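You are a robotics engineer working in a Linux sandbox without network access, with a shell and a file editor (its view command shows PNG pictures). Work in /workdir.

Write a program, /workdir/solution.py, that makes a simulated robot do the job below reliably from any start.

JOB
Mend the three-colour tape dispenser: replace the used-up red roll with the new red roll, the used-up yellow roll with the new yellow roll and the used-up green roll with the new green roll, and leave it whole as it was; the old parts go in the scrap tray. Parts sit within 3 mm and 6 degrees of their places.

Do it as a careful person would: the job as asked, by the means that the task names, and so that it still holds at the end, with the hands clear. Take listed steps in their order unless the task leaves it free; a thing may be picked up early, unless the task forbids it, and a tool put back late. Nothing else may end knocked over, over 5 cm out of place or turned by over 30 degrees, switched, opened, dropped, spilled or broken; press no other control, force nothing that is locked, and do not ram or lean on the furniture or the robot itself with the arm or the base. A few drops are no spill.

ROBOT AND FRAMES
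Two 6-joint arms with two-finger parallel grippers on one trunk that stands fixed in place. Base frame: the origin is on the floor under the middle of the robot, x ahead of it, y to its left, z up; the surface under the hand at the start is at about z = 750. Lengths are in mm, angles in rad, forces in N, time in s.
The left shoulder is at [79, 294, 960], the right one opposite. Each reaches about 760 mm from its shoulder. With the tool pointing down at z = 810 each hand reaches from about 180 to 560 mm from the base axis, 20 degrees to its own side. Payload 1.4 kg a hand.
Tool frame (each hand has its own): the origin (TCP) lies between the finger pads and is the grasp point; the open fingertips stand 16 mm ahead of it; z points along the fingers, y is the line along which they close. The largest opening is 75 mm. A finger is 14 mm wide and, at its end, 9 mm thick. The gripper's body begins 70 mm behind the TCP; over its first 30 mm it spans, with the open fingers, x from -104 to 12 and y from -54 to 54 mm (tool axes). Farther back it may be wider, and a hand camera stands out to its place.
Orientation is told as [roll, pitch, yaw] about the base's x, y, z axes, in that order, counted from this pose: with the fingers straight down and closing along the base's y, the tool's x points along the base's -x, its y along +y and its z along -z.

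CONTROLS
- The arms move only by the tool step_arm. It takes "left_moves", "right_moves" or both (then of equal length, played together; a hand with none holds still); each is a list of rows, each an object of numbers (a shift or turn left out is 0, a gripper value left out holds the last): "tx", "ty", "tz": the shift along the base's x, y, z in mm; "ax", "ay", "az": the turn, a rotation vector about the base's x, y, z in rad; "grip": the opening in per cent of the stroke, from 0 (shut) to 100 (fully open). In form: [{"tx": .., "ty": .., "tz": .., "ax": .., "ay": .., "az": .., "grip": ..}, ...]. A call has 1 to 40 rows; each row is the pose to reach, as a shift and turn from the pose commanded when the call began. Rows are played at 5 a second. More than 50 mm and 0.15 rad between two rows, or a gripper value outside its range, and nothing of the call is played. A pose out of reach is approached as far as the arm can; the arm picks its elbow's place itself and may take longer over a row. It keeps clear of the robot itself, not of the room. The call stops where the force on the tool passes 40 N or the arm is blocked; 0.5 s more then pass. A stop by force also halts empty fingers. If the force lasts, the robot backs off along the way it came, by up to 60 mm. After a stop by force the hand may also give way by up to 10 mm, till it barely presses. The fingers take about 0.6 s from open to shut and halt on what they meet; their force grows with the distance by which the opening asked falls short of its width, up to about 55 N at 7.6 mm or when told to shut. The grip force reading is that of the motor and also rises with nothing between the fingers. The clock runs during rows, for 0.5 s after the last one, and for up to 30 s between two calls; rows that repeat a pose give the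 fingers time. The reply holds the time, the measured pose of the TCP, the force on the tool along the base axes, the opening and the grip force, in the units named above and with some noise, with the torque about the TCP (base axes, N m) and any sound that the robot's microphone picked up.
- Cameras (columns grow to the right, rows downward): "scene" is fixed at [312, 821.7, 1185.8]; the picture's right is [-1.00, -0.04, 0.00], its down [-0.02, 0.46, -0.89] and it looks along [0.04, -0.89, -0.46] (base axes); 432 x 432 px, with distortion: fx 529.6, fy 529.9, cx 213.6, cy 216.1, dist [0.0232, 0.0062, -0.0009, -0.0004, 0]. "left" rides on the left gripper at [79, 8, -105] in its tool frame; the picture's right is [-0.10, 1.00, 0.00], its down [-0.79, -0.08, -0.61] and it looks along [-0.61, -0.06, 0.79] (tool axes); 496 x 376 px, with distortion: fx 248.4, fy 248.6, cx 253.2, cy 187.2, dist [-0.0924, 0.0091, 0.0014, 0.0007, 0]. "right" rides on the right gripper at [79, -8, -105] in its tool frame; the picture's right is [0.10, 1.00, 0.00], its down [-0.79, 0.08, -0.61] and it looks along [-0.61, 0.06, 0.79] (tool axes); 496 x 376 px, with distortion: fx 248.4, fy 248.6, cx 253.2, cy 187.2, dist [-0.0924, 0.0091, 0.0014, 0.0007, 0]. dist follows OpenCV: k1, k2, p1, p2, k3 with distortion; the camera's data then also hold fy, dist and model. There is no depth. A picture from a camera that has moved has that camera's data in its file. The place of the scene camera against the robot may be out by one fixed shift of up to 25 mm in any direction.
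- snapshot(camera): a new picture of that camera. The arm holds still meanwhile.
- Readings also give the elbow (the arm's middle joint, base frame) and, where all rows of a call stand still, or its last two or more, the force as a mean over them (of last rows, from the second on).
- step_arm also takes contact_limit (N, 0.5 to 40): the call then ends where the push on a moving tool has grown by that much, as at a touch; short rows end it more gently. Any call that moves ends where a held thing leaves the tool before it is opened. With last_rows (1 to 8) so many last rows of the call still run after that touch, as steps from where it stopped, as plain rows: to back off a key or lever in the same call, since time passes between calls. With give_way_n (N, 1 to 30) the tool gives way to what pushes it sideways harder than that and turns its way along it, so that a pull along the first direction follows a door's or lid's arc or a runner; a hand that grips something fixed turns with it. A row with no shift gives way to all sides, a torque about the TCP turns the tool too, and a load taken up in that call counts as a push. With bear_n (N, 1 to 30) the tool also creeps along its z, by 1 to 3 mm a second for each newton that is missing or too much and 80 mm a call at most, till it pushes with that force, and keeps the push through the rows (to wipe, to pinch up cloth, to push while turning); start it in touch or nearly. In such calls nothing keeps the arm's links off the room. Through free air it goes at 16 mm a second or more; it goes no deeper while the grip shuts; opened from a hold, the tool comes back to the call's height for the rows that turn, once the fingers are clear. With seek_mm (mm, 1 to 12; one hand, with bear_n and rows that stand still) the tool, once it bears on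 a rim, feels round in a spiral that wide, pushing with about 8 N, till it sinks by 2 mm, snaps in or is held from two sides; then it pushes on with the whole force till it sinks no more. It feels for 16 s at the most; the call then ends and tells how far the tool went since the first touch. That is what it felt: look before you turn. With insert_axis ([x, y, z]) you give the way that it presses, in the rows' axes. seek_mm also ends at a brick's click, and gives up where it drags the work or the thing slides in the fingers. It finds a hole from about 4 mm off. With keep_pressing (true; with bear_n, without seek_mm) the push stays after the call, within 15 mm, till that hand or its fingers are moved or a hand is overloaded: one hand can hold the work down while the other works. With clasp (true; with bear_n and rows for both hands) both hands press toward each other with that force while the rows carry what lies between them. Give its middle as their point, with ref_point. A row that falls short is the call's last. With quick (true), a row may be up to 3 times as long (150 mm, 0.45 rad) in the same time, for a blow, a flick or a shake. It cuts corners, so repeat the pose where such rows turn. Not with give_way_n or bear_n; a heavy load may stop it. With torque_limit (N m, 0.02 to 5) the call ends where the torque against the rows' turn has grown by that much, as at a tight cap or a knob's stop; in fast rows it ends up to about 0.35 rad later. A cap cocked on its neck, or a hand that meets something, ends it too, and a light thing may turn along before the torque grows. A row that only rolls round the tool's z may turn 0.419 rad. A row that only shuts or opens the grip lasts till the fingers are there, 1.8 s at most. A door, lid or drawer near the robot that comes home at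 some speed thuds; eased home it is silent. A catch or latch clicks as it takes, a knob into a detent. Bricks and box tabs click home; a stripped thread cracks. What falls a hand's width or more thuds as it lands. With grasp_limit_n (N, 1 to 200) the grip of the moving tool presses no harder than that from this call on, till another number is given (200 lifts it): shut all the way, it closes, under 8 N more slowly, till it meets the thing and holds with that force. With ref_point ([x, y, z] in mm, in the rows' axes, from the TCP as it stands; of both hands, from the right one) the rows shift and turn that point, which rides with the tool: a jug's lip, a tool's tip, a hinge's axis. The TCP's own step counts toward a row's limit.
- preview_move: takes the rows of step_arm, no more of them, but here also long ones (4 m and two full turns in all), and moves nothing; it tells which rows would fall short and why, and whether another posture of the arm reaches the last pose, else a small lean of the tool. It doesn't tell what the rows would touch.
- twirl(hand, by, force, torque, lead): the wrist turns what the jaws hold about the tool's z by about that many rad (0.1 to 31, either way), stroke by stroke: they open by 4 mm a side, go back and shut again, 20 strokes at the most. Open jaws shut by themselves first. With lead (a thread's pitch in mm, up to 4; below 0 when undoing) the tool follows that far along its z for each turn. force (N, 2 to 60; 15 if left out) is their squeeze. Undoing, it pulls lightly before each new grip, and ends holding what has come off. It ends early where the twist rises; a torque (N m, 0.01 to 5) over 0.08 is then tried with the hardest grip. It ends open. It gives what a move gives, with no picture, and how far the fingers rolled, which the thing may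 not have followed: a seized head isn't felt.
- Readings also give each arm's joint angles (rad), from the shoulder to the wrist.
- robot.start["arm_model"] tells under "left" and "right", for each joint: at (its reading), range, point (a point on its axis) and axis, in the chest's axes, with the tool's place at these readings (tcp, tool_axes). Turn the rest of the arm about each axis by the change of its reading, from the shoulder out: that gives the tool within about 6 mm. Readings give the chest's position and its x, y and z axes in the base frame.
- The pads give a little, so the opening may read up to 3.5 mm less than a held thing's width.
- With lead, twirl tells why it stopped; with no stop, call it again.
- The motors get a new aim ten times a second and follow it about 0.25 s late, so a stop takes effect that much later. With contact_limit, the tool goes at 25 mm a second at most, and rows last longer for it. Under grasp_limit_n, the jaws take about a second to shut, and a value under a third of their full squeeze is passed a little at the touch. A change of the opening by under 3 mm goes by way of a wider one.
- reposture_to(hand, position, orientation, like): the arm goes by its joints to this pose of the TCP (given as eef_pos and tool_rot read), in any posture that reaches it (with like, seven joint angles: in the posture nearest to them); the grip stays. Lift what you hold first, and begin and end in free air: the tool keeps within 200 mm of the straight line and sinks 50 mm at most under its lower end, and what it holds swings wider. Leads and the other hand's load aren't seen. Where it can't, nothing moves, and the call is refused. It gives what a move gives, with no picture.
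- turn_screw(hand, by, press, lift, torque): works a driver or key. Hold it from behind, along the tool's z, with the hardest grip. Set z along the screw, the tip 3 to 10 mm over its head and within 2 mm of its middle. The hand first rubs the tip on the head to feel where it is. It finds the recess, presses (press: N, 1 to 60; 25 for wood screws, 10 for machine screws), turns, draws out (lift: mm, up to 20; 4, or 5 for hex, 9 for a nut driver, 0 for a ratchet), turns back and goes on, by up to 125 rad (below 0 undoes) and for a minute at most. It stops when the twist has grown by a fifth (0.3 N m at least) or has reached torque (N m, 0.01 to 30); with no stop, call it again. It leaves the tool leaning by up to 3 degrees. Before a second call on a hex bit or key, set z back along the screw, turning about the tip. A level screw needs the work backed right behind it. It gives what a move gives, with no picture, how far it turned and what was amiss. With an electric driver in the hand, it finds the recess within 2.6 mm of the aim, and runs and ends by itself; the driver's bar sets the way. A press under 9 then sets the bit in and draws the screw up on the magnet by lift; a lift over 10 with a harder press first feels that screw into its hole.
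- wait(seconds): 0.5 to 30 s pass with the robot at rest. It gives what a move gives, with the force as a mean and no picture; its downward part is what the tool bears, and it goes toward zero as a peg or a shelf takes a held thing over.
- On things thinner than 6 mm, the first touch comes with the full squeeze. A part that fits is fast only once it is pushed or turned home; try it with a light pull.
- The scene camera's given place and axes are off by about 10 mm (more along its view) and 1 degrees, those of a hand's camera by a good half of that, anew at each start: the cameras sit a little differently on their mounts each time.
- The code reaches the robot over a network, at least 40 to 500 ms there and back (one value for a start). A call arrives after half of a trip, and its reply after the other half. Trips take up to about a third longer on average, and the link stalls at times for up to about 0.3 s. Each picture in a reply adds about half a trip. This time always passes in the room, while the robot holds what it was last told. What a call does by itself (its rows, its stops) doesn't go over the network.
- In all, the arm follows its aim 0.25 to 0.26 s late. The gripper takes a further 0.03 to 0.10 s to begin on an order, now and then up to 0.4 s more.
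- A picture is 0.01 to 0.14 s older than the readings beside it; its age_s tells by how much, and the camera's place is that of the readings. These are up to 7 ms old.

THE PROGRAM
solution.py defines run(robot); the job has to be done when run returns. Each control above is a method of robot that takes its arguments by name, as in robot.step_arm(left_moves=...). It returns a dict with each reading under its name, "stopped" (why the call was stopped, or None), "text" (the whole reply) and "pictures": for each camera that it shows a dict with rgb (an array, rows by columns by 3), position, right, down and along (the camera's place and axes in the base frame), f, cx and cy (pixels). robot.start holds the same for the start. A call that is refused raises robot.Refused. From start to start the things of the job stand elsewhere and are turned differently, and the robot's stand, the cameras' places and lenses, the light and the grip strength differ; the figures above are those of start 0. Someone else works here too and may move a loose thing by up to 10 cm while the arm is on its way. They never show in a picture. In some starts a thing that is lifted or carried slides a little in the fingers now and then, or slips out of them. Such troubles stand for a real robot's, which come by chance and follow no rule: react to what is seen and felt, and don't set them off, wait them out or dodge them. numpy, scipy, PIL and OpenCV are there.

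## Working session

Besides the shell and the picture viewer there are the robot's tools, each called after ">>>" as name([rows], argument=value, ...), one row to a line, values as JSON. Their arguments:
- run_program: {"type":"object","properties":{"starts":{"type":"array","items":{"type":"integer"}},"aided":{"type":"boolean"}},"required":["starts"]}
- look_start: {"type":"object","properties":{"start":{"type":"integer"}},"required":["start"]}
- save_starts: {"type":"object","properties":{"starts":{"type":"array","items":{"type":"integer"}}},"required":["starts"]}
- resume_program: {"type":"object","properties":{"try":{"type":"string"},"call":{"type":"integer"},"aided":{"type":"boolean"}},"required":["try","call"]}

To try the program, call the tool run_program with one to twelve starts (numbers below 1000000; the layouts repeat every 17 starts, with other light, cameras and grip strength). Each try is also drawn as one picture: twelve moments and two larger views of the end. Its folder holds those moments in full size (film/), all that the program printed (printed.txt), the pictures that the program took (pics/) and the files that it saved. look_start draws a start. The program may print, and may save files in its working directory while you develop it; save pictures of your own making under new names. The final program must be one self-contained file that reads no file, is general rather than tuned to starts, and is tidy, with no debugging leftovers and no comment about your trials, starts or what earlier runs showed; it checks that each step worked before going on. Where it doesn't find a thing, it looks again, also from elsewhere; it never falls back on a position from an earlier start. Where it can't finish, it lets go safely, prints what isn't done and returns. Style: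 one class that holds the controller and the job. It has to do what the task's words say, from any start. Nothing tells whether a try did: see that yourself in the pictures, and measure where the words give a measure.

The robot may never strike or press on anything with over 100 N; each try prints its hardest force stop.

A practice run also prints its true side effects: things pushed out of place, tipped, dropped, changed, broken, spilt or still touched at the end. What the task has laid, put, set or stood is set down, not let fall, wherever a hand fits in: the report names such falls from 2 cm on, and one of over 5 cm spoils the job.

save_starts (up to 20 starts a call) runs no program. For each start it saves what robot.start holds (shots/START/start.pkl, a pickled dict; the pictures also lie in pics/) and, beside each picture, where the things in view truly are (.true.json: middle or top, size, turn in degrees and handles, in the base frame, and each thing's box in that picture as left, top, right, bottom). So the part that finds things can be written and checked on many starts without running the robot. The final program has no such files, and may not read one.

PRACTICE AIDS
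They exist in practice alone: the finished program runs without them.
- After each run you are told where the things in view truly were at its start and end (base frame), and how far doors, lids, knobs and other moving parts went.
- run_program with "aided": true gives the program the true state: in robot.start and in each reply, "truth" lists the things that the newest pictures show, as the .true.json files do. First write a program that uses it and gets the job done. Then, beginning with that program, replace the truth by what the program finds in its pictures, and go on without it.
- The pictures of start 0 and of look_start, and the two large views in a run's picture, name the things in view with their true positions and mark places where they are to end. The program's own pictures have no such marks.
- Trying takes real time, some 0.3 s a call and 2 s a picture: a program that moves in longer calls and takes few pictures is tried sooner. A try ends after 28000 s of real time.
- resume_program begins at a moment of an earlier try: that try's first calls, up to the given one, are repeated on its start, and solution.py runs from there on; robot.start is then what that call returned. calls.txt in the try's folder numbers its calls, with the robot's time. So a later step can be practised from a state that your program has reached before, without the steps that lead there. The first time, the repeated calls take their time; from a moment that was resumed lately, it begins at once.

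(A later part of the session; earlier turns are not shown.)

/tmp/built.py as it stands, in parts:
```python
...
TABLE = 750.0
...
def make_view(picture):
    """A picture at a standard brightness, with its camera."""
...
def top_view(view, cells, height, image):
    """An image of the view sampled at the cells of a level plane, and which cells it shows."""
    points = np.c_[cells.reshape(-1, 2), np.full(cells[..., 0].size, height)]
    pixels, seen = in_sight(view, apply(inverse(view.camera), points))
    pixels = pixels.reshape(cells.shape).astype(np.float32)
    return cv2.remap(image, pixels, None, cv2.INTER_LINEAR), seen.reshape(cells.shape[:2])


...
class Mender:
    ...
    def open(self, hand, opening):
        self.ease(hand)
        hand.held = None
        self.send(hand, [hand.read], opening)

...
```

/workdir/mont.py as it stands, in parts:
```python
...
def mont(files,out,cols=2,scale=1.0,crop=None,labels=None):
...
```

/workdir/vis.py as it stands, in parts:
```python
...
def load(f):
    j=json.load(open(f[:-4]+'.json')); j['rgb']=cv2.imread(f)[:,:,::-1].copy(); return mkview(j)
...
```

>>> run_program(starts=[221,222,223,224,225,226,227,228,229,230,231,232])

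```text
start 221: the program ran to its end; ended at 672 s after 383 calls; force stops 0; side effects: none; picture: runs/038_start221/film.png
truly, at the start (base frame, mm): three-colour tape dispenser middle [370.0, 90.0, 778.0], turned -143.0 degrees; ribbed spindle middle [427.0, 105.0, 795.0], turned -147.0 degrees; ribbed spindle middle [384.0, 72.0, 795.0], turned -147.0 degrees; ribbed spindle middle [341.0, 40.0, 795.0], turned -147.0 degrees; red roll middle [572.0, -43.0, 759.0], turned -55.0 degrees; yellow roll middle [265.0, -298.0, 759.0], turned 68.0 degrees; green roll middle [370.0, -93.0, 759.0], turned 177.0 degrees; used-up red roll middle [427.0, 105.0, 795.0], turned 38.0 degrees; used-up yellow roll middle [384.0, 72.0, 795.0], turned 38.0 degrees; used-up green roll middle [341.0, 40.0, 795.0], turned 38.0 degrees; scrap top [471.0, 338.0, 754.0], turned -86.0 degrees; scrap tray middle [471.0, 338.0, 762.0], turned -86.0 degrees; supply tray middle [471.0, -228.0, 756.0], turned -95.0 degrees; tape spindle middle [622.0, 37.0, 787.0], turned 90.0 degrees; empty tape core middle [622.0, 34.0, 787.0], turned 100.0 degrees; tape dispenser middle [612.0, 37.0, 776.0], turned -90.0 degrees
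truly, at the end (base frame, mm): three-colour tape dispenser middle [370.0, 90.0, 778.0], turned -143.0 degrees; ribbed spindle middle [427.0, 105.0, 795.0], turned 127.0 degrees; ribbed spindle middle [385.0, 73.0, 795.0], turned 127.0 degrees; ribbed spindle middle [342.0, 40.0, 795.0], turned 127.0 degrees; red roll middle [427.0, 105.0, 795.0], turned -53.0 degrees; yellow roll middle [385.0, 73.0, 795.0], turned -53.0 degrees; green roll middle [342.0, 40.0, 795.0], turned -53.0 degrees; used-up red roll middle [522.0, 348.0, 771.0], turned -86.0 degrees; used-up yellow roll middle [421.0, 340.0, 771.0], turned -86.0 degrees; used-up green roll middle [475.0, 334.0, 771.0], turned 94.0 degrees; scrap top [471.0, 338.0, 754.0], turned -86.0 degrees; scrap tray middle [471.0, 338.0, 762.0], turned -86.0 degrees; supply tray middle [471.0, -228.0, 756.0], turned -95.0 degrees; stapler arm middle [331.0, -700.0, 791.0], turned to -0.0 degrees (shut 0.0, open 9.0); stapler middle [330.0, -700.0, 766.0], turned -20.0 degrees; front right aerial middle [670.0, 403.0, 820.0], turned to -16.2 degrees (shut 0.0, open -75.0)
truly, parts that move: front right aerial turns from 0 (shut) to -75 (open) degrees: -16.2 at the start, -16.2 to -16.2 on the way, -16.2 at the end; stapler arm turns from 0 (shut) to 9 (open) degrees: -0 at the start, -0 to -0 on the way, -0 at the end; tape end slides from 0 (shut) to 90 (open) mm: 0 at the start, 0 to 0 on the way, 0 at the end; right aerial turns from 0 (shut) to -75 (open) degrees: -5.1 at the start, -5.1 to -5.1 on the way, -5.1 at the end
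The dispenser is mended.

start 222: the program ran to its end; ended at 840 s after 415 calls; force stops 0; side effects: none; picture: runs/038_start222/film.png
truly, at the start (base frame, mm): three-colour tape dispenser middle [326.0, -95.0, 778.0], turned -81.0 degrees; ribbed spindle middle [341.0, -38.0, 795.0], turned -86.0 degrees; ribbed spindle middle [349.0, -92.0, 795.0], turned -86.0 degrees; ribbed spindle middle [357.0, -145.0, 795.0], turned -86.0 degrees; red roll middle [493.0, -200.0, 759.0], turned 99.0 degrees; yellow roll middle [347.0, -333.0, 763.0], turned -116.0 degrees; green roll middle [370.0, -428.0, 759.0], turned -16.0 degrees; used-up red roll middle [341.0, -38.0, 795.0], turned 99.0 degrees; used-up yellow roll middle [349.0, -92.0, 795.0], turned 99.0 degrees; used-up green roll middle [357.0, -145.0, 795.0], turned 99.0 degrees; scrap top [422.0, 154.0, 754.0], turned -120.0 degrees; supply tray middle [349.0, -346.0, 756.0], turned -90.0 degrees; scrap tray middle [422.0, 154.0, 762.0], turned -120.0 degrees; clear tape roll middle [551.0, -272.0, 756.0], turned -90.0 degrees; empty tape core middle [572.0, -117.0, 787.0], turned 100.0 degrees; tape spindle middle [572.0, -113.0, 787.0], turned 90.0 degrees
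truly, at the end (base frame, mm): three-colour tape dispenser middle [326.0, -95.0, 778.0], turned -81.0 degrees; ribbed spindle middle [341.0, -37.0, 795.0], turned -171.0 degrees; ribbed spindle middle [349.0, -91.0, 795.0], turned -171.0 degrees; ribbed spindle middle [358.0, -144.0, 795.0], turned -172.0 degrees; red roll middle [341.0, -37.0, 795.0], turned -171.0 degrees; yellow roll middle [349.0, -91.0, 795.0], turned -171.0 degrees; green roll middle [358.0, -144.0, 795.0], turned -171.0 degrees; used-up red roll middle [471.0, 130.0, 771.0], turned -120.0 degrees; used-up yellow roll middle [376.0, 178.0, 771.0], turned 61.0 degrees; used-up green roll middle [425.0, 157.0, 771.0], turned -120.0 degrees; scrap top [422.0, 154.0, 754.0], turned -120.0 degrees; supply tray middle [379.0, -339.0, 756.0], turned -116.0 degrees; scrap tray middle [422.0, 154.0, 762.0], turned -120.0 degrees; tape end middle [527.0, -271.0, 756.0], slid to 0.0 (shut 0.0, open 90.0); clear tape roll middle [551.0, -272.0, 756.0], turned -90.0 degrees; front right aerial middle [620.0, 253.0, 820.0], turned to -16.2 degrees (shut 0.0, open -75.0)
truly, parts that move: front right aerial turns from 0 (shut) to -75 (open) degrees: -16.2 at the start, -16.2 to -16.2 on the way, -16.2 at the end; tape end slides from 0 (shut) to 90 (open) mm: 0 at the start, 0 to 0 on the way, 0 at the end; right aerial turns from 0 (shut) to -75 (open) degrees: -5.1 at the start, -5.1 to -5.1 on the way, -5.1 at the end; pairing button slides from 0 (shut) to 2 (open) mm: -0 at the start, -0 to -0 on the way, -0 at the end; front left aerial turns from 0 (shut) to 75 (open) degrees: 63.7 at the start, 63.7 to 63.7 on the way, 63.7 at the end
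the right hand does not get hold of the new green roll
The dispenser is mended.

start 223: the program ran to its end; ended at 725 s after 417 calls; force stops 0; side effects: none; picture: runs/038_start223/film.png
truly, at the start (base frame, mm): three-colour tape dispenser middle [349.0, 109.0, 778.0], turned -35.0 degrees; ribbed spindle middle [318.0, 159.0, 795.0], turned -40.0 degrees; ribbed spindle middle [362.0, 128.0, 795.0], turned -40.0 degrees; ribbed spindle middle [406.0, 96.0, 795.0], turned -40.0 degrees; red roll middle [395.0, -140.0, 763.0], turned -90.0 degrees; yellow roll middle [318.0, -145.0, 763.0], turned 103.0 degrees; green roll middle [354.0, -259.0, 759.0], turned 147.0 degrees; used-up red roll middle [318.0, 159.0, 795.0], turned 146.0 degrees; used-up yellow roll middle [362.0, 128.0, 795.0], turned 146.0 degrees; used-up green roll middle [406.0, 96.0, 795.0], turned 146.0 degrees; scrap top [486.0, 330.0, 754.0], turned -102.0 degrees; supply tray middle [395.0, -140.0, 756.0], turned -90.0 degrees; scrap tray middle [486.0, 330.0, 762.0], turned -102.0 degrees; tape spindle middle [622.0, 87.0, 787.0], turned 90.0 degrees; empty tape core middle [622.0, 83.0, 787.0], turned 100.0 degrees; tape dispenser middle [612.0, 87.0, 776.0], turned -90.0 degrees
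truly, at the end (base frame, mm): three-colour tape dispenser middle [349.0, 109.0, 778.0], turned -35.0 degrees; ribbed spindle middle [318.0, 159.0, 795.0], turned -125.0 degrees; ribbed spindle middle [362.0, 128.0, 795.0], turned -126.0 degrees; ribbed spindle middle [406.0, 97.0, 795.0], turned -124.0 degrees; red roll middle [318.0, 159.0, 795.0], turned -125.0 degrees; yellow roll middle [362.0, 128.0, 795.0], turned -126.0 degrees; green roll middle [406.0, 97.0, 795.0], turned 56.0 degrees; used-up red roll middle [541.0, 325.0, 771.0], turned -102.0 degrees; used-up yellow roll middle [437.0, 338.0, 771.0], turned 78.0 degrees; used-up green roll middle [489.0, 329.0, 771.0], turned 79.0 degrees; scrap top [486.0, 330.0, 754.0], turned -102.0 degrees; scrap tray middle [486.0, 330.0, 762.0], turned -102.0 degrees; stapler arm middle [331.0, -651.0, 791.0], turned to -0.0 degrees (shut 0.0, open 9.0); stapler middle [330.0, -650.0, 766.0], turned -20.0 degrees; supply tray middle [395.0, -140.0, 756.0], turned -90.0 degrees; highlighter middle [490.0, -650.0, 759.0], turned -10.0 degrees
truly, parts that move: front right aerial turns from 0 (shut) to -75 (open) degrees: -16.2 at the start, -16.2 to -16.2 on the way, -16.2 at the end; tape end slides from 0 (shut) to 90 (open) mm: 0 at the start, 0 to 0 on the way, 0 at the end; stapler arm turns from 0 (shut) to 9 (open) degrees: -0 at the start, -0 to -0 on the way, -0 at the end; right aerial turns from 0 (shut) to -75 (open) degrees: -5.1 at the start, -5.1 to -5.1 on the way, -5.1 at the end
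The dispenser is mended.

start 224: the program ran to its end; ended at 752 s after 399 calls; force stops 0; side effects: none; picture: runs/038_start224/film.png
truly, at the start (base frame, mm): three-colour tape dispenser middle [313.0, 83.0, 778.0], turned -93.0 degrees; ribbed spindle middle [339.0, 136.0, 795.0], turned -97.0 degrees; ribbed spindle middle [336.0, 82.0, 795.0], turned -97.0 degrees; ribbed spindle middle [334.0, 28.0, 795.0], turned -97.0 degrees; red roll middle [336.0, -65.0, 759.0], turned -174.0 degrees; yellow roll middle [541.0, 126.0, 759.0], turned 168.0 degrees; green roll middle [465.0, -294.0, 759.0], turned -32.0 degrees; used-up red roll middle [339.0, 136.0, 795.0], turned 88.0 degrees; used-up yellow roll middle [336.0, 82.0, 795.0], turned 88.0 degrees; used-up green roll middle [334.0, 28.0, 795.0], turned 88.0 degrees; scrap top [401.0, 344.0, 754.0], turned -95.0 degrees; supply tray middle [395.0, -190.0, 756.0], turned -90.0 degrees; scrap tray middle [401.0, 344.0, 762.0], turned -95.0 degrees; tape spindle middle [622.0, 37.0, 787.0], turned 90.0 degrees; empty tape core middle [622.0, 33.0, 787.0], turned 100.0 degrees; tape dispenser middle [612.0, 37.0, 776.0], turned -90.0 degrees
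truly, at the end (base frame, mm): three-colour tape dispenser middle [313.0, 83.0, 778.0], turned -93.0 degrees; ribbed spindle middle [339.0, 136.0, 795.0], turned 177.0 degrees; ribbed spindle middle [336.0, 82.0, 795.0], turned 177.0 degrees; ribbed spindle middle [333.0, 29.0, 795.0], turned 177.0 degrees; red roll middle [339.0, 136.0, 795.0], turned -3.0 degrees; yellow roll middle [336.0, 82.0, 795.0], turned -3.0 degrees; green roll middle [333.0, 29.0, 795.0], turned 177.0 degrees; used-up red roll middle [449.0, 345.0, 771.0], turned -95.0 degrees; used-up yellow roll middle [351.0, 346.0, 771.0], turned 84.0 degrees; used-up green roll middle [401.0, 350.0, 771.0], turned -95.0 degrees; scrap top [401.0, 344.0, 754.0], turned -95.0 degrees; scrap tray middle [401.0, 344.0, 762.0], turned -95.0 degrees; supply tray middle [395.0, -190.0, 756.0], turned -90.0 degrees; stapler arm middle [331.0, -701.0, 791.0], turned to -0.0 degrees (shut 0.0, open 9.0); stapler middle [330.0, -700.0, 766.0], turned -20.0 degrees; highlighter middle [490.0, -700.0, 759.0], turned -10.0 degrees
truly, parts that move: front right aerial turns from 0 (shut) to -75 (open) degrees: -16.2 at the start, -16.2 to -16.2 on the way, -16.2 at the end; stapler arm turns from 0 (shut) to 9 (open) degrees: -0 at the start, -0 to -0 on the way, -0 at the end; right aerial turns from 0 (shut) to -75 (open) degrees: -5.1 at the start, -5.1 to -5.1 on the way, -5.1 at the end; router power button slides from 0 (shut) to 2 (open) mm: -0 at the start, -0 to -0 on the way, -0 at the end; tape end slides from 0 (shut) to 90 (open) mm: 0 at the start, 0 to 0 on the way, 0 at the end
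The dispenser is mended.

start 225: the program ran to its end; ended at 822 s after 404 calls; force stops 0; side effects: none; picture: runs/038_start225/film.png
truly, at the start (base frame, mm): three-colour tape dispenser middle [434.0, 32.0, 778.0], turned -83.0 degrees; ribbed spindle middle [450.0, 88.0, 795.0], turned -87.0 degrees; ribbed spindle middle [457.0, 35.0, 795.0], turned -87.0 degrees; ribbed spindle middle [464.0, -19.0, 795.0], turned -87.0 degrees; red roll middle [499.0, -121.0, 759.0], turned -4.0 degrees; yellow roll middle [331.0, -157.0, 759.0], turned -103.0 degrees; green roll middle [377.0, -328.0, 759.0], turned -12.0 degrees; used-up red roll middle [450.0, 88.0, 795.0], turned 98.0 degrees; used-up yellow roll middle [457.0, 35.0, 795.0], turned 98.0 degrees; used-up green roll middle [464.0, -19.0, 795.0], turned 98.0 degrees; scrap top [367.0, 261.0, 754.0], turned -108.0 degrees; scrap tray middle [367.0, 261.0, 762.0], turned -108.0 degrees; supply tray middle [395.0, -240.0, 756.0], turned -90.0 degrees; tape end middle [577.0, -171.0, 756.0], slid to 0.0 (shut 0.0, open 90.0); clear tape roll middle [601.0, -172.0, 756.0], turned -90.0 degrees; tape spindle middle [622.0, -13.0, 787.0], turned 90.0 degrees
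truly, at the end (base frame, mm): three-colour tape dispenser middle [434.0, 32.0, 778.0], turned -83.0 degrees; ribbed spindle middle [450.0, 88.0, 795.0], turned 8.0 degrees; ribbed spindle middle [457.0, 35.0, 795.0], turned -172.0 degrees; ribbed spindle middle [464.0, -19.0, 795.0], turned -172.0 degrees; red roll middle [450.0, 88.0, 795.0], turned -172.0 degrees; yellow roll middle [457.0, 35.0, 795.0], turned 8.0 degrees; green roll middle [464.0, -19.0, 795.0], turned 8.0 degrees; used-up red roll middle [416.0, 242.0, 771.0], turned 72.0 degrees; used-up yellow roll middle [341.0, 274.0, 771.0], turned -109.0 degrees; used-up green roll middle [363.0, 239.0, 771.0], turned -153.0 degrees; scrap top [367.0, 261.0, 754.0], turned -108.0 degrees; scrap tray middle [367.0, 261.0, 762.0], turned -108.0 degrees; supply tray middle [395.0, -240.0, 756.0], turned -90.0 degrees; stapler arm middle [331.0, -751.0, 791.0], turned to -0.0 degrees (shut 0.0, open 9.0); stapler middle [330.0, -750.0, 766.0], turned -20.0 degrees; tape end middle [577.0, -171.0, 756.0], slid to 0.0 (shut 0.0, open 90.0)
truly, parts that move: tape end slides from 0 (shut) to 90 (open) mm: 0 at the start, 0 to 0 on the way, 0 at the end; front right aerial turns from 0 (shut) to -75 (open) degrees: -16.2 at the start, -16.2 to -16.2 on the way, -16.2 at the end; stapler arm turns from 0 (shut) to 9 (open) degrees: -0 at the start, -0 to -0 on the way, -0 at the end
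The dispenser is mended.

start 226: the program ran to its end; ended at 710 s after 420 calls; force stops 0; side effects: none; picture: runs/038_start226/film.png
truly, at the start (base frame, mm): three-colour tape dispenser middle [371.0, 147.0, 778.0], turned -145.0 degrees; ribbed spindle middle [428.0, 159.0, 795.0], turned -150.0 degrees; ribbed spindle middle [384.0, 128.0, 795.0], turned -150.0 degrees; ribbed spindle middle [340.0, 98.0, 795.0], turned -150.0 degrees; red roll middle [308.0, -262.0, 759.0], turned 74.0 degrees; yellow roll middle [492.0, -243.0, 759.0], turned -88.0 degrees; green roll middle [360.0, -116.0, 763.0], turned -103.0 degrees; used-up red roll middle [428.0, 159.0, 795.0], turned 35.0 degrees; used-up yellow roll middle [384.0, 128.0, 795.0], turned 35.0 degrees; used-up green roll middle [340.0, 98.0, 795.0], turned 35.0 degrees; scrap top [356.0, 364.0, 754.0], turned -102.0 degrees; supply tray middle [407.0, -135.0, 756.0], turned -88.0 degrees; scrap tray middle [356.0, 364.0, 762.0], turned -102.0 degrees; clear tape roll middle [601.0, -72.0, 756.0], turned -90.0 degrees; tape spindle middle [622.0, 87.0, 787.0], turned 90.0 degrees; empty tape core middle [622.0, 84.0, 787.0], turned 100.0 degrees
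truly, at the end (base frame, mm): three-colour tape dispenser middle [371.0, 147.0, 778.0], turned -145.0 degrees; ribbed spindle middle [429.0, 160.0, 795.0], turned 125.0 degrees; ribbed spindle middle [385.0, 129.0, 795.0], turned 125.0 degrees; ribbed spindle middle [340.0, 98.0, 795.0], turned 125.0 degrees; red roll middle [429.0, 160.0, 795.0], turned -55.0 degrees; yellow roll middle [385.0, 129.0, 795.0], turned 125.0 degrees; green roll middle [340.0, 98.0, 795.0], turned -55.0 degrees; used-up red roll middle [407.0, 356.0, 771.0], turned -103.0 degrees; used-up yellow roll middle [328.0, 380.0, 771.0], turned -59.0 degrees; used-up green roll middle [358.0, 338.0, 771.0], turned 77.0 degrees; scrap top [355.0, 365.0, 754.0], turned -102.0 degrees; scrap tray middle [355.0, 365.0, 762.0], turned -102.0 degrees; stapler arm middle [331.0, -650.0, 791.0], turned to -0.0 degrees (shut 0.0, open 9.0); stapler middle [330.0, -650.0, 766.0], turned -20.0 degrees; supply tray middle [407.0, -135.0, 756.0], turned -88.0 degrees; highlighter middle [490.0, -650.0, 759.0], turned -10.0 degrees
truly, parts that move: front right aerial turns from 0 (shut) to -75 (open) degrees: -16.2 at the start, -16.2 to -16.2 on the way, -16.2 at the end; tape end slides from 0 (shut) to 90 (open) mm: 0 at the start, 0 to 0 on the way, 0 at the end; stapler arm turns from 0 (shut) to 9 (open) degrees: -0 at the start, -0 to -0 on the way, -0 at the end
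the place in the scrap tray is taken
The dispenser is mended.

start 227: the program ran to its end; ended at 768 s after 423 calls; force stops 0; side effects: none; picture: runs/038_start227/film.png
truly, at the start (base frame, mm): three-colour tape dispenser middle [322.0, -61.0, 778.0], turned -74.0 degrees; ribbed spindle middle [329.0, -2.0, 795.0], turned -78.0 degrees; ribbed spindle middle [344.0, -54.0, 795.0], turned -78.0 degrees; ribbed spindle middle [359.0, -106.0, 795.0], turned -78.0 degrees; red roll middle [186.0, -455.0, 759.0], turned 172.0 degrees; yellow roll middle [328.0, -231.0, 759.0], turned -40.0 degrees; green roll middle [429.0, -230.0, 759.0], turned 2.0 degrees; used-up red roll middle [329.0, -2.0, 795.0], turned 107.0 degrees; used-up yellow roll middle [344.0, -54.0, 795.0], turned 107.0 degrees; used-up green roll middle [359.0, -106.0, 795.0], turned 107.0 degrees; scrap top [355.0, 173.0, 754.0], turned -81.0 degrees; supply tray middle [295.0, -340.0, 756.0], turned -90.0 degrees; scrap tray middle [355.0, 173.0, 762.0], turned -81.0 degrees; clear tape roll middle [501.0, -272.0, 756.0], turned -90.0 degrees; tape spindle middle [522.0, -113.0, 787.0], turned 90.0 degrees; empty tape core middle [522.0, -117.0, 787.0], turned 100.0 degrees
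truly, at the end (base frame, mm): three-colour tape dispenser middle [322.0, -61.0, 778.0], turned -74.0 degrees; ribbed spindle middle [330.0, -2.0, 795.0], turned -163.0 degrees; ribbed spindle middle [344.0, -54.0, 795.0], turned 16.0 degrees; ribbed spindle middle [360.0, -107.0, 795.0], turned -164.0 degrees; red roll middle [330.0, -2.0, 795.0], turned -163.0 degrees; yellow roll middle [344.0, -54.0, 795.0], turned 17.0 degrees; green roll middle [360.0, -107.0, 795.0], turned 16.0 degrees; used-up red roll middle [406.0, 187.0, 771.0], turned -81.0 degrees; used-up yellow roll middle [332.0, 166.0, 771.0], turned 55.0 degrees; used-up green roll middle [364.0, 151.0, 771.0], turned -126.0 degrees; scrap top [355.0, 173.0, 754.0], turned -81.0 degrees; supply tray middle [295.0, -340.0, 756.0], turned -90.0 degrees; scrap tray middle [355.0, 173.0, 762.0], turned -81.0 degrees; clear tape roll middle [501.0, -272.0, 756.0], turned -90.0 degrees; front right aerial middle [570.0, 253.0, 820.0], turned to -16.2 degrees (shut 0.0, open -75.0); empty tape core middle [522.0, -117.0, 787.0], turned 100.0 degrees
truly, parts that move: front right aerial turns from 0 (shut) to -75 (open) degrees: -16.2 at the start, -16.2 to -16.2 on the way, -16.2 at the end; tape end slides from 0 (shut) to 90 (open) mm: 0 at the start, 0 to 0 on the way, 0 at the end; right aerial turns from 0 (shut) to -75 (open) degrees: -5.1 at the start, -5.1 to -5.1 on the way, -5.1 at the end; pairing button slides from 0 (shut) to 2 (open) mm: -0 at the start, -0 to -0 on the way, -0 at the end
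the new green roll is caught on an edge
The dispenser is mended.

start 228: the program ran to its end; ended at 907 s after 428 calls; force stops 0; side effects: none; picture: runs/038_start228/film.png
truly, at the start (base frame, mm): three-colour tape dispenser middle [435.0, 107.0, 778.0], turned -131.0 degrees; ribbed spindle middle [488.0, 133.0, 795.0], turned -135.0 degrees; ribbed spindle middle [453.0, 92.0, 795.0], turned -135.0 degrees; ribbed spindle middle [417.0, 51.0, 795.0], turned -135.0 degrees; red roll middle [486.0, -102.0, 763.0], turned -160.0 degrees; yellow roll middle [393.0, -76.0, 763.0], turned 178.0 degrees; green roll middle [313.0, -188.0, 759.0], turned 158.0 degrees; used-up red roll middle [488.0, 133.0, 795.0], turned 50.0 degrees; used-up yellow roll middle [453.0, 92.0, 795.0], turned 50.0 degrees; used-up green roll middle [417.0, 51.0, 795.0], turned 50.0 degrees; scrap top [497.0, 326.0, 754.0], turned -79.0 degrees; scrap tray middle [497.0, 326.0, 762.0], turned -79.0 degrees; stapler arm middle [381.0, -601.0, 791.0], turned to -0.0 degrees (shut 0.0, open 9.0); stapler middle [380.0, -600.0, 766.0], turned -20.0 degrees; supply tray middle [445.0, -90.0, 756.0], turned -90.0 degrees; tape spindle middle [672.0, 137.0, 787.0], turned 90.0 degrees
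truly, at the end (base frame, mm): three-colour tape dispenser middle [435.0, 107.0, 778.0], turned -131.0 degrees; ribbed spindle middle [487.0, 133.0, 795.0], turned 139.0 degrees; ribbed spindle middle [453.0, 92.0, 795.0], turned 139.0 degrees; ribbed spindle middle [417.0, 50.0, 795.0], turned 140.0 degrees; red roll middle [487.0, 133.0, 795.0], turned -41.0 degrees; yellow roll middle [453.0, 92.0, 795.0], turned -41.0 degrees; green roll middle [417.0, 50.0, 795.0], turned -40.0 degrees; used-up red roll middle [547.0, 332.0, 771.0], turned 100.0 degrees; used-up yellow roll middle [443.0, 323.0, 771.0], turned -79.0 degrees; used-up green roll middle [492.0, 332.0, 771.0], turned -79.0 degrees; scrap top [497.0, 326.0, 754.0], turned -79.0 degrees; stapler arm middle [381.0, -601.0, 791.0], turned to -0.0 degrees (shut 0.0, open 9.0); scrap tray middle [497.0, 326.0, 762.0], turned -79.0 degrees; stapler middle [380.0, -600.0, 766.0], turned -20.0 degrees; highlighter middle [540.0, -600.0, 759.0], turned -10.0 degrees; supply tray middle [445.0, -90.0, 756.0], turned -90.0 degrees
truly, parts that move: stapler arm turns from 0 (shut) to 9 (open) degrees: -0 at the start, -0 to -0 on the way, -0 at the end; tape end slides from 0 (shut) to 90 (open) mm: 0 at the start, 0 to 0 on the way, 0 at the end; front right aerial turns from 0 (shut) to -75 (open) degrees: -16.2 at the start, -16.2 to -16.2 on the way, -16.2 at the end
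The dispenser is mended.

start 229: the program ran to its end; ended at 762 s after 455 calls; force stops 0; side effects: none; picture: runs/038_start229/film.png
truly, at the start (base frame, mm): three-colour tape dispenser middle [368.0, -16.0, 778.0], turned -83.0 degrees; ribbed spindle middle [385.0, 41.0, 795.0], turned -88.0 degrees; ribbed spindle middle [391.0, -13.0, 795.0], turned -88.0 degrees; ribbed spindle middle [397.0, -67.0, 795.0], turned -88.0 degrees; red roll middle [509.0, -103.0, 759.0], turned 161.0 degrees; yellow roll middle [281.0, -198.0, 759.0], turned -76.0 degrees; green roll middle [294.0, -375.0, 759.0], turned -82.0 degrees; used-up red roll middle [385.0, 41.0, 795.0], turned 97.0 degrees; used-up yellow roll middle [391.0, -13.0, 795.0], turned 97.0 degrees; used-up green roll middle [397.0, -67.0, 795.0], turned 97.0 degrees; scrap top [381.0, 207.0, 754.0], turned -98.0 degrees; scrap tray middle [381.0, 207.0, 762.0], turned -98.0 degrees; supply tray middle [395.0, -290.0, 756.0], turned -90.0 degrees; clear tape roll middle [601.0, -222.0, 756.0], turned -90.0 degrees; empty tape core middle [622.0, -67.0, 787.0], turned 100.0 degrees; tape spindle middle [622.0, -63.0, 787.0], turned 90.0 degrees
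truly, at the end (base frame, mm): three-colour tape dispenser middle [368.0, -15.0, 778.0], turned -83.0 degrees; ribbed spindle middle [384.0, 42.0, 795.0], turned -173.0 degrees; ribbed spindle middle [391.0, -13.0, 795.0], turned -173.0 degrees; ribbed spindle middle [397.0, -66.0, 795.0], turned 7.0 degrees; red roll middle [384.0, 42.0, 795.0], turned 7.0 degrees; yellow roll middle [391.0, -13.0, 795.0], turned -173.0 degrees; green roll middle [397.0, -66.0, 795.0], turned -173.0 degrees; used-up red roll middle [435.0, 202.0, 771.0], turned -98.0 degrees; used-up yellow roll middle [356.0, 206.0, 771.0], turned 81.0 degrees; used-up green roll middle [407.0, 173.0, 771.0], turned 126.0 degrees; scrap top [381.0, 207.0, 754.0], turned -98.0 degrees; supply tray middle [395.0, -290.0, 756.0], turned -90.0 degrees; scrap tray middle [381.0, 207.0, 762.0], turned -98.0 degrees; tape end middle [577.0, -221.0, 756.0], slid to 0.0 (shut 0.0, open 90.0); clear tape roll middle [601.0, -222.0, 756.0], turned -90.0 degrees; stapler arm middle [331.0, -801.0, 791.0], turned to -0.0 degrees (shut 0.0, open 9.0)
truly, parts that move: tape end slides from 0 (shut) to 90 (open) mm: 0 at the start, 0 to 0 on the way, 0 at the end; stapler arm turns from 0 (shut) to 9 (open) degrees: -0 at the start, -0 to -0 on the way, -0 at the end; front right aerial turns from 0 (shut) to -75 (open) degrees: -16.2 at the start, -16.2 to -16.2 on the way, -16.2 at the end; right aerial turns from 0 (shut) to -75 (open) degrees: -5.1 at the start, -5.1 to -5.1 on the way, -5.1 at the end
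the right hand does not get hold of the new red roll
The dispenser is mended.

start 230: the program ran to its end; ended at 804 s after 472 calls; force stops 0; side effects: none; picture: runs/038_start230/film.png
truly, at the start (base frame, mm): three-colour tape dispenser middle [451.0, 85.0, 778.0], turned -84.0 degrees; ribbed spindle middle [468.0, 142.0, 795.0], turned -89.0 degrees; ribbed spindle middle [474.0, 88.0, 795.0], turned -89.0 degrees; ribbed spindle middle [479.0, 34.0, 795.0], turned -89.0 degrees; red roll middle [539.0, -361.0, 759.0], turned -7.0 degrees; yellow roll middle [406.0, -114.0, 759.0], turned -170.0 degrees; green roll middle [624.0, -100.0, 759.0], turned 116.0 degrees; used-up red roll middle [468.0, 142.0, 795.0], turned 97.0 degrees; used-up yellow roll middle [474.0, 88.0, 795.0], turned 97.0 degrees; used-up green roll middle [479.0, 34.0, 795.0], turned 97.0 degrees; scrap top [459.0, 300.0, 754.0], turned -59.0 degrees; scrap tray middle [459.0, 300.0, 762.0], turned -59.0 degrees; supply tray middle [495.0, -240.0, 756.0], turned -90.0 degrees
truly, at the end (base frame, mm): three-colour tape dispenser middle [451.0, 85.0, 778.0], turned -84.0 degrees; ribbed spindle middle [468.0, 142.0, 795.0], turned -174.0 degrees; ribbed spindle middle [474.0, 88.0, 795.0], turned -174.0 degrees; ribbed spindle middle [479.0, 35.0, 795.0], turned -174.0 degrees; red roll middle [468.0, 142.0, 795.0], turned -174.0 degrees; yellow roll middle [474.0, 88.0, 795.0], turned 6.0 degrees; green roll middle [479.0, 35.0, 795.0], turned 6.0 degrees; used-up red roll middle [505.0, 323.0, 771.0], turned 121.0 degrees; used-up yellow roll middle [419.0, 272.0, 771.0], turned 120.0 degrees; used-up green roll middle [463.0, 298.0, 771.0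], turned 121.0 degrees; scrap top [459.0, 300.0, 754.0], turned -59.0 degrees; scrap tray middle [459.0, 300.0, 762.0], turned -59.0 degrees; supply tray middle [495.0, -240.0, 756.0], turned -90.0 degrees; stapler arm middle [431.0, -751.0, 791.0], turned to -0.0 degrees (shut 0.0, open 9.0)
truly, parts that move: stapler arm turns from 0 (shut) to 9 (open) degrees: -0 at the start, -0 to -0 on the way, -0 at the end; tape end slides from 0 (shut) to 90 (open) mm: 0 at the start, 0 to 0 on the way, 0 at the end; front right aerial turns from 0 (shut) to -75 (open) degrees: -16.2 at the start, -16.2 to -16.2 on the way, -16.2 at the end; right aerial turns from 0 (shut) to -75 (open) degrees: -5.1 at the start, -5.1 to -5.1 on the way, -5.1 at the end; router power button slides from 0 (shut) to 2 (open) mm: -0 at the start, -0 to -0 on the way, -0 at the end
the spindle of the green roll is caught on an edge
the spindle of the green roll is caught on an edge
The dispenser is mended.

start 231: the program ran to its end; ended at 785 s after 438 calls; force stops 0; side effects: none; picture: runs/038_start231/film.png
truly, at the start (base frame, mm): three-colour tape dispenser middle [360.0, -169.0, 778.0], turned -98.0 degrees; ribbed spindle middle [390.0, -119.0, 795.0], turned -103.0 degrees; ribbed spindle middle [382.0, -173.0, 795.0], turned -103.0 degrees; ribbed spindle middle [374.0, -226.0, 795.0], turned -103.0 degrees; red roll middle [222.0, -45.0, 759.0], turned -178.0 degrees; yellow roll middle [189.0, -434.0, 759.0], turned 168.0 degrees; green roll middle [439.0, -454.0, 759.0], turned 72.0 degrees; used-up red roll middle [390.0, -119.0, 795.0], turned 82.0 degrees; used-up yellow roll middle [382.0, -173.0, 795.0], turned 82.0 degrees;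 used-up green roll middle [374.0, -226.0, 795.0], turned 82.0 degrees; scrap top [245.0, 114.0, 754.0], turned -112.0 degrees; supply tray middle [295.0, -340.0, 756.0], turned -90.0 degrees; scrap tray middle [245.0, 114.0, 762.0], turned -112.0 degrees; clear tape roll middle [501.0, -272.0, 756.0], turned -90.0 degrees; tape spindle middle [522.0, -113.0, 787.0], turned 90.0 degrees; empty tape core middle [522.0, -117.0, 787.0], turned 100.0 degrees
truly, at the end (base frame, mm): three-colour tape dispenser middle [360.0, -169.0, 778.0], turned -98.0 degrees; ribbed spindle middle [390.0, -120.0, 795.0], turned -8.0 degrees; ribbed spindle middle [383.0, -174.0, 795.0], turned -8.0 degrees; ribbed spindle middle [375.0, -227.0, 795.0], turned -8.0 degrees; red roll middle [390.0, -120.0, 795.0], turned 172.0 degrees; yellow roll middle [383.0, -174.0, 795.0], turned 172.0 degrees; green roll middle [375.0, -227.0, 795.0], turned 172.0 degrees; used-up red roll middle [276.0, 127.0, 771.0], turned -20.0 degrees; used-up yellow roll middle [257.0, 81.0, 771.0], turned -22.0 degrees; used-up green roll middle [238.0, 152.0, 771.0], turned -159.0 degrees; scrap top [246.0, 114.0, 754.0], turned -112.0 degrees; supply tray middle [292.0, -341.0, 756.0], turned -90.0 degrees; clear tape roll middle [501.0, -272.0, 756.0], turned -90.0 degrees; front right aerial middle [570.0, 253.0, 820.0], turned to -16.2 degrees (shut 0.0, open -75.0); network plug middle [576.0, 329.0, 779.0], turned -99.0 degrees; scrap tray middle [246.0, 114.0, 762.0], turned -112.0 degrees
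truly, parts that move: front right aerial turns from 0 (shut) to -75 (open) degrees: -16.2 at the start, -16.2 to -16.2 on the way, -16.2 at the end; router power button slides from 0 (shut) to 2 (open) mm: -0 at the start, -0 to -0 on the way, -0 at the end; tape end slides from 0 (shut) to 90 (open) mm: 0 at the start, 0 to 0 on the way, 0 at the end; pairing button slides from 0 (shut) to 2 (open) mm: -0 at the start, -0 to -0 on the way, -0 at the end; right aerial turns from 0 (shut) to -75 (open) degrees: -5.1 at the start, -5.1 to -5.1 on the way, -5.1 at the end
The dispenser is mended.

start 232: the program ran to its end; ended at 750 s after 410 calls; force stops 0; side effects: none; picture: runs/038_start232/film.png
truly, at the start (base frame, mm): three-colour tape dispenser middle [475.0, 83.0, 778.0], turned -84.0 degrees; ribbed spindle middle [492.0, 139.0, 795.0], turned -89.0 degrees; ribbed spindle middle [498.0, 85.0, 795.0], turned -89.0 degrees; ribbed spindle middle [503.0, 32.0, 795.0], turned -89.0 degrees; red roll middle [403.0, -249.0, 763.0], turned -120.0 degrees; yellow roll middle [625.0, -92.0, 759.0], turned -85.0 degrees; green roll middle [409.0, -80.0, 759.0], turned -165.0 degrees; used-up red roll middle [492.0, 139.0, 795.0], turned 96.0 degrees; used-up yellow roll middle [498.0, 85.0, 795.0], turned 96.0 degrees; used-up green roll middle [503.0, 32.0, 795.0], turned 96.0 degrees; scrap top [444.0, 344.0, 754.0], turned -53.0 degrees; scrap tray middle [444.0, 344.0, 762.0], turned -53.0 degrees; supply tray middle [476.0, -233.0, 756.0], turned -93.0 degrees
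truly, at the end (base frame, mm): three-colour tape dispenser middle [475.0, 83.0, 778.0], turned -84.0 degrees; ribbed spindle middle [492.0, 139.0, 795.0], turned -174.0 degrees; ribbed spindle middle [498.0, 85.0, 795.0], turned -174.0 degrees; ribbed spindle middle [503.0, 31.0, 795.0], turned 6.0 degrees; yellow roll middle [498.0, 85.0, 795.0], turned -174.0 degrees; green roll middle [503.0, 31.0, 795.0], turned 6.0 degrees; scrap tray middle [445.0, 344.0, 762.0], turned -53.0 degrees; supply tray middle [476.0, -233.0, 756.0], turned -92.0 degrees; stapler arm middle [431.0, -701.0, 791.0], turned to -0.0 degrees (shut 0.0, open 9.0); stapler middle [430.0, -700.0, 766.0], turned -20.0 degrees
truly, parts that move: stapler arm turns from 0 (shut) to 9 (open) degrees: -0 at the start, -0 to -0 on the way, -0 at the end; front right aerial turns from 0 (shut) to -75 (open) degrees: -16.2 at the start, -16.2 to -16.2 on the way, -16.2 at the end; tape end slides from 0 (shut) to 90 (open) mm: 0 at the start, 0 to 0 on the way, 0 at the end; right aerial turns from 0 (shut) to -75 (open) degrees: -5.1 at the start, -5.1 to -5.1 on the way, -5.1 at the end
The dispenser is mended.
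```

```bash
cd /workdir && cp solution.py old/solution_038.py && cp -r src old/src_038 && ls runs/038_start222 runs/038_start222/pics | head -90 | tr '\n' ' '; cat runs/038_start222/printed.txt; sed -n 1,5p runs/038_start222/calls.txt | cut -c1-300
```

```text
runs/038_start222: calls.txt film film.png pics printed.txt solution.py  runs/038_start222/pics: 000_left.json 000_left.png 000_right.json 000_right.png 000_scene.json 000_scene.png 004_right.json 004_right.png 006_right.json 006_right.png 010_right.json 010_right.png 013_right.json 013_right.png 015_right.json 015_right.png 018_left.json 018_left.png 020_left.json 020_left.png 023_left.json 023_left.png 027_left.json 027_left.png 029_left.json 029_left.png 032_right.json 032_right.png 034_right.json 034_right.png 043_right.json 043_right.png 046_right.json 046_right.png 058_left.json 058_left.png 067_left.json 067_left.png 071_left.json 071_left.png 073_right.json 073_right.png 077_right.json 077_right.png 090_left.json 090_left.png 095_left.json 095_left.png 103_left.json 103_left.png 107_right.json 107_right.png 110_right.json 110_right.png 123_right.json 123_right.png 130_right.json 130_right.png 133_right.json 133_right.png 135_left.json 135_left.png 138_left.json 138_left.png 147_left.json 147_left.png 151_right.json 151_right.png 154_right.json 154_right.png 163_left.json 163_left.png 169_left.json 169_left.png 172_left.json 172_left.png 187_left.json 187_left.png 191_left.json 191_left.png 198_left.json the right hand does not get hold of the new green roll
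The dispenser is mended.
1 5.0 s step_arm
2 8.2 s step_arm
3 8.5 s snapshot
4 11.3 s step_arm
5 11.8 s snapshot
```

View /workdir/runs/038_start222/film.png

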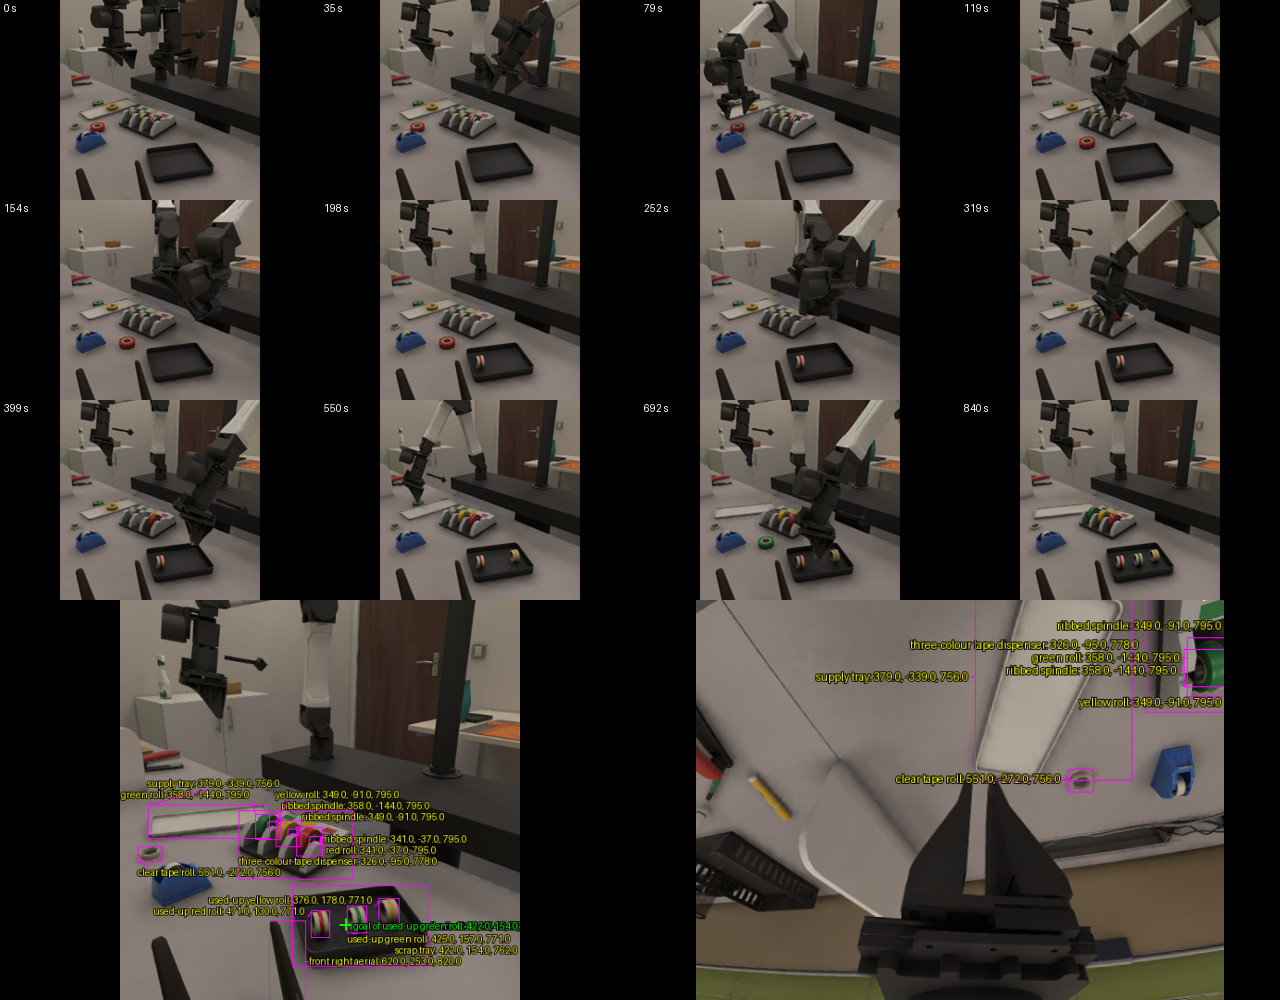

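```bash
cd /workdir && awk '$2>500 && $2<680' runs/038_start222/calls.txt | tr '\n' ';' | cut -c1-2500; ls runs/038_start222/pics/*right.png | sed 's/.*pics.//' | tr '\n' ' '; cat mont.py
```

```text
244 500.9 s step_arm;245 501.3 s snapshot;246 507.2 s step_arm;247 511.1 s step_arm;248 514.3 s step_arm;249 514.7 s snapshot;250 517.1 s step_arm;251 518.1 s step_arm;252 518.5 s snapshot;253 521.3 s step_arm;254 522.3 s step_arm;255 523.4 s step_arm;256 524.4 s step_arm;257 525.7 s step_arm;258 526.7 s step_arm;259 527.7 s step_arm;260 528.8 s step_arm;261 530.0 s step_arm;262 531.0 s step_arm;263 532.3 s step_arm;264 534.4 s step_arm;265 534.7 s snapshot;266 540.2 s step_arm;267 547.2 s step_arm;268 547.6 s snapshot;269 550.1 s step_arm;270 551.3 s step_arm;271 552.5 s step_arm;272 553.8 s step_arm;273 555.0 s step_arm;274 556.2 s step_arm;275 557.3 s step_arm;276 563.1 s step_arm;277 564.6 s step_arm;278 566.0 s step_arm;279 567.2 s step_arm;280 568.2 s step_arm;281 569.5 s step_arm;282 571.3 s step_arm;283 581.0 s step_arm;284 581.3 s snapshot;285 584.4 s step_arm;286 585.6 s step_arm;287 586.9 s step_arm;288 588.2 s step_arm;289 590.6 s step_arm;290 592.4 s step_arm;291 592.8 s snapshot;292 596.6 s step_arm;293 599.6 s step_arm;294 600.0 s snapshot;295 602.5 s step_arm;296 603.7 s step_arm;297 604.9 s step_arm;298 606.2 s step_arm;299 607.5 s step_arm;300 609.4 s step_arm;301 617.0 s step_arm;302 621.8 s step_arm;303 624.8 s step_arm;304 625.1 s snapshot;305 627.2 s step_arm;306 628.6 s step_arm;307 629.9 s step_arm;308 631.2 s step_arm;309 632.2 s step_arm;310 634.6 s step_arm;311 636.6 s step_arm;312 637.0 s snapshot;313 645.9 s step_arm;314 648.9 s step_arm;315 649.2 s snapshot;316 655.9 s step_arm;317 656.2 s snapshot;318 658.5 s step_arm;319 659.9 s step_arm;320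 660.2 s snapshot;321 662.1 s step_arm;322 663.4 s step_arm;323 664.6 s step_arm;324 666.1 s step_arm;325 667.9 s step_arm;326 668.9 s step_arm;327 671.0 s step_arm;328 674.0 s step_arm;329 674.4 s snapshot;
000_right.png 004_right.png 006_right.png 010_right.png 013_right.png 015_right.png 032_right.png 034_right.png 043_right.png 046_right.png 073_right.png 077_right.png 107_right.png 110_right.png 123_right.png 130_right.png 133_right.png 151_right.png 154_right.png 204_right.png 207_right.png 232_right.png 235_right.png 247_right.png 255_right.png 257_right.png 273_right.png 276_right.png 307_right.png 325_right.png 332_right.png 335_right.png 360_right.png 363_right.png 386_right.png 389_right.png 400_right.png 408_right.png 410_right.png 427_right.png 430_right.png import sys
from PIL import Image, ImageDraw
def mont(files,out,cols=2,scale=1.0,crop=None,labels=None):
    ims=[Image.open(f).convert('RGB') if isinstance(f,str) else Image.fromarray(f) for f in files]
    if crop: ims=[i.crop(crop) for i in ims]
    ims=[i.resize((int(i.width*scale),int(i.height*scale)),Image.BICUBIC) for i in ims]
    w=max(i.width for i in ims);h=max(i.height for i in ims)
    W=Image.new('RGB',(w*cols,h*((len(ims)+cols-1)//cols)))
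    for k,i in enumerate(ims):
        lab=labels[k] if labels else (files[k].split('/')[-1] if isinstance(files[k],str) else str(k))
        ImageDraw.Draw(i).text((3,3),lab,fill=(255,255,0))
        W.paste(i,((k%cols)*w,(k//cols)*h))
    W.save(out)
if __name__=='__main__':
    out,cols,scale=sys.argv[1],int(sys.argv[2]),float(sys.argv[3])
    fs=sys.argv[4:]; crop=None
    if ',' in fs[0]: crop=tuple(map(int,fs[0].split(','))); fs=fs[1:]
    mont(fs,out,cols,scale,crop)
```

```bash
cd /workdir && P=runs/038_start222/pics; python3 mont.py v/m.jpg 3 1.25 $P/207_right.png $P/273_right.png $P/276_right.png $P/307_right.png $P/325_right.png $P/332_right.png; ls $P/*.png | sed 's/.*pics.//' | awk -F_ '$1>260 && $1<340' | tr '\n' ' '
```

```text
262_left.png 271_left.png 273_right.png 276_right.png 283_left.png 287_left.png 290_left.png 304_left.png 307_right.png 325_right.png 332_right.png 335_right.png 
```

View /workdir/v/m.jpg

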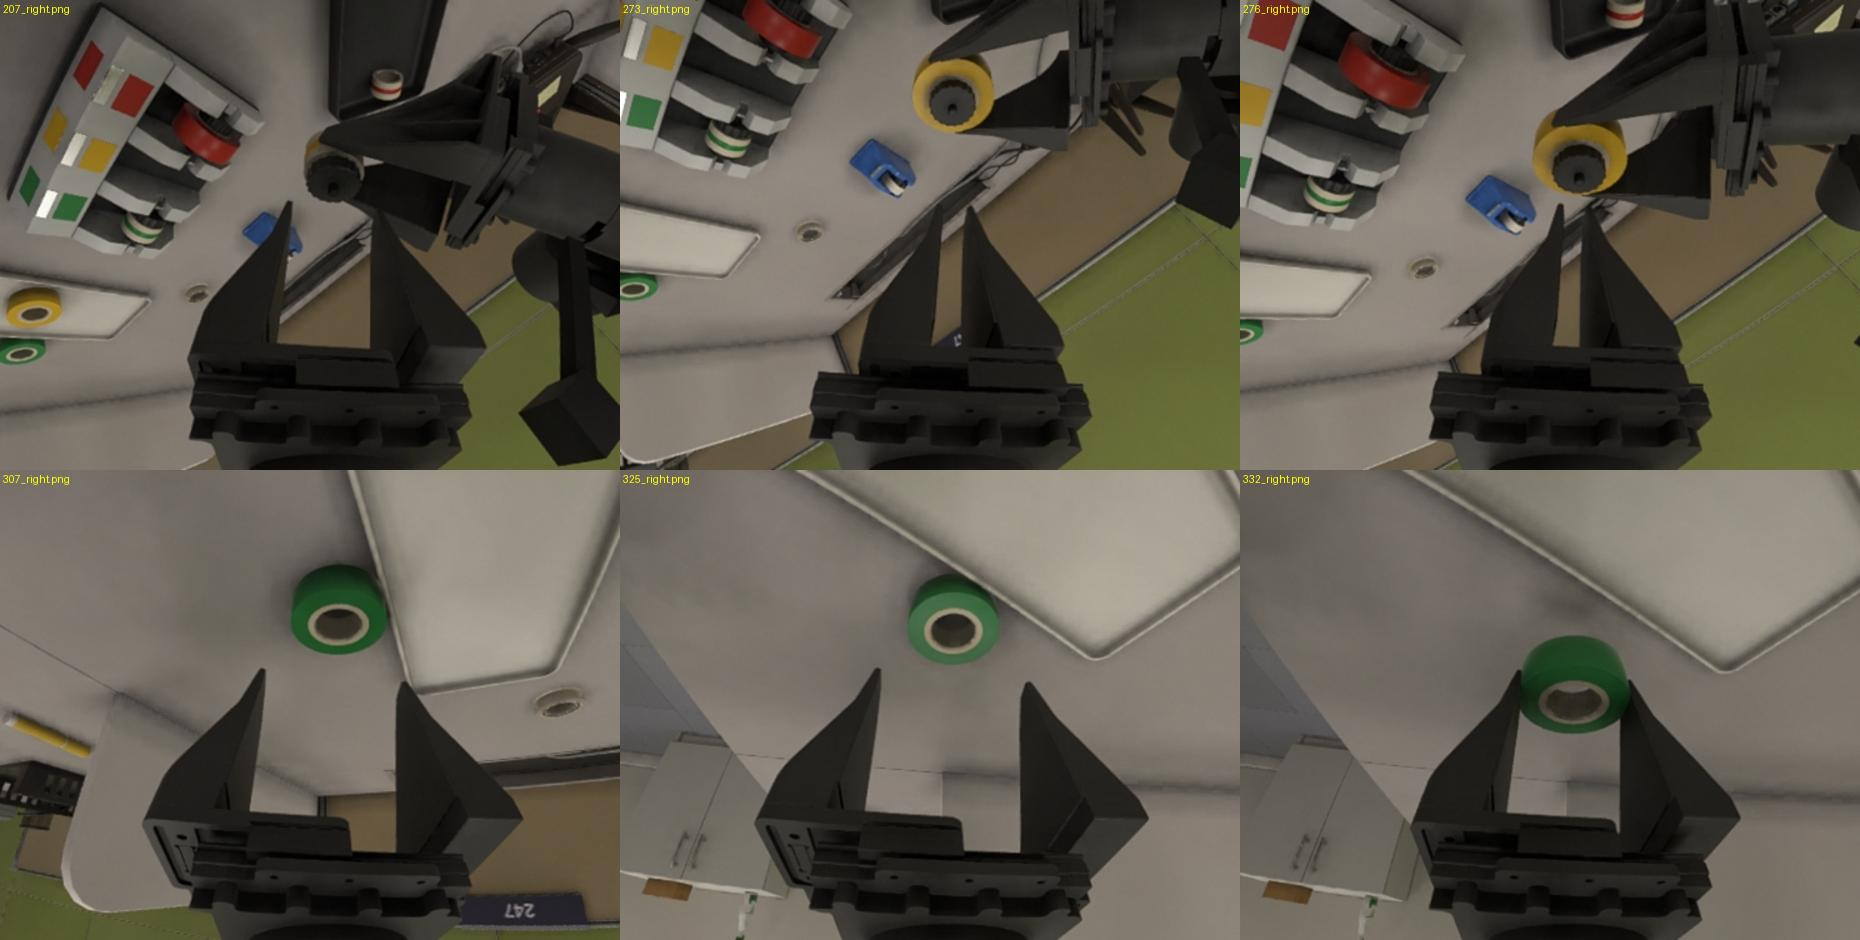

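```bash
cd /workdir && cat > t_top.py <<'E'
import sys,json,numpy as np,cv2
from dev import *
from mont import mont
from PIL import Image
run=sys.argv[1];ims=[];labs=[]
x0,x1,y0,y1=map(float,sys.argv[2].split(','))
for n in sys.argv[3:]:
    j=json.load(open(f'runs/{run}/pics/{n}.json'));j['rgb']=np.array(Image.open(f'runs/{run}/pics/{n}.png').convert('RGB'))
    v=make_view(j)
    cells=np.stack(np.meshgrid(np.arange(x1,x0,-1.),np.arange(y1,y0,-1.),indexing='ij'),-1)
    im,seen=top_view(v,cells,TABLE+8,v.image)
    im=np.uint8(np.clip(im*1.3,0,255))*seen[...,None].astype(np.uint8)
    ims.append(im);labs.append(n)
mont(ims,'v/m.jpg',4,1.0,labels=labs)
E
python3 t_top.py 038_start222 150,620,-600,-180 032_right 046_right 207_right 232_right 247_right 276_right 307_right 325_right 332_right 335_right 363_right 386_right
```

```text
(no output)
```

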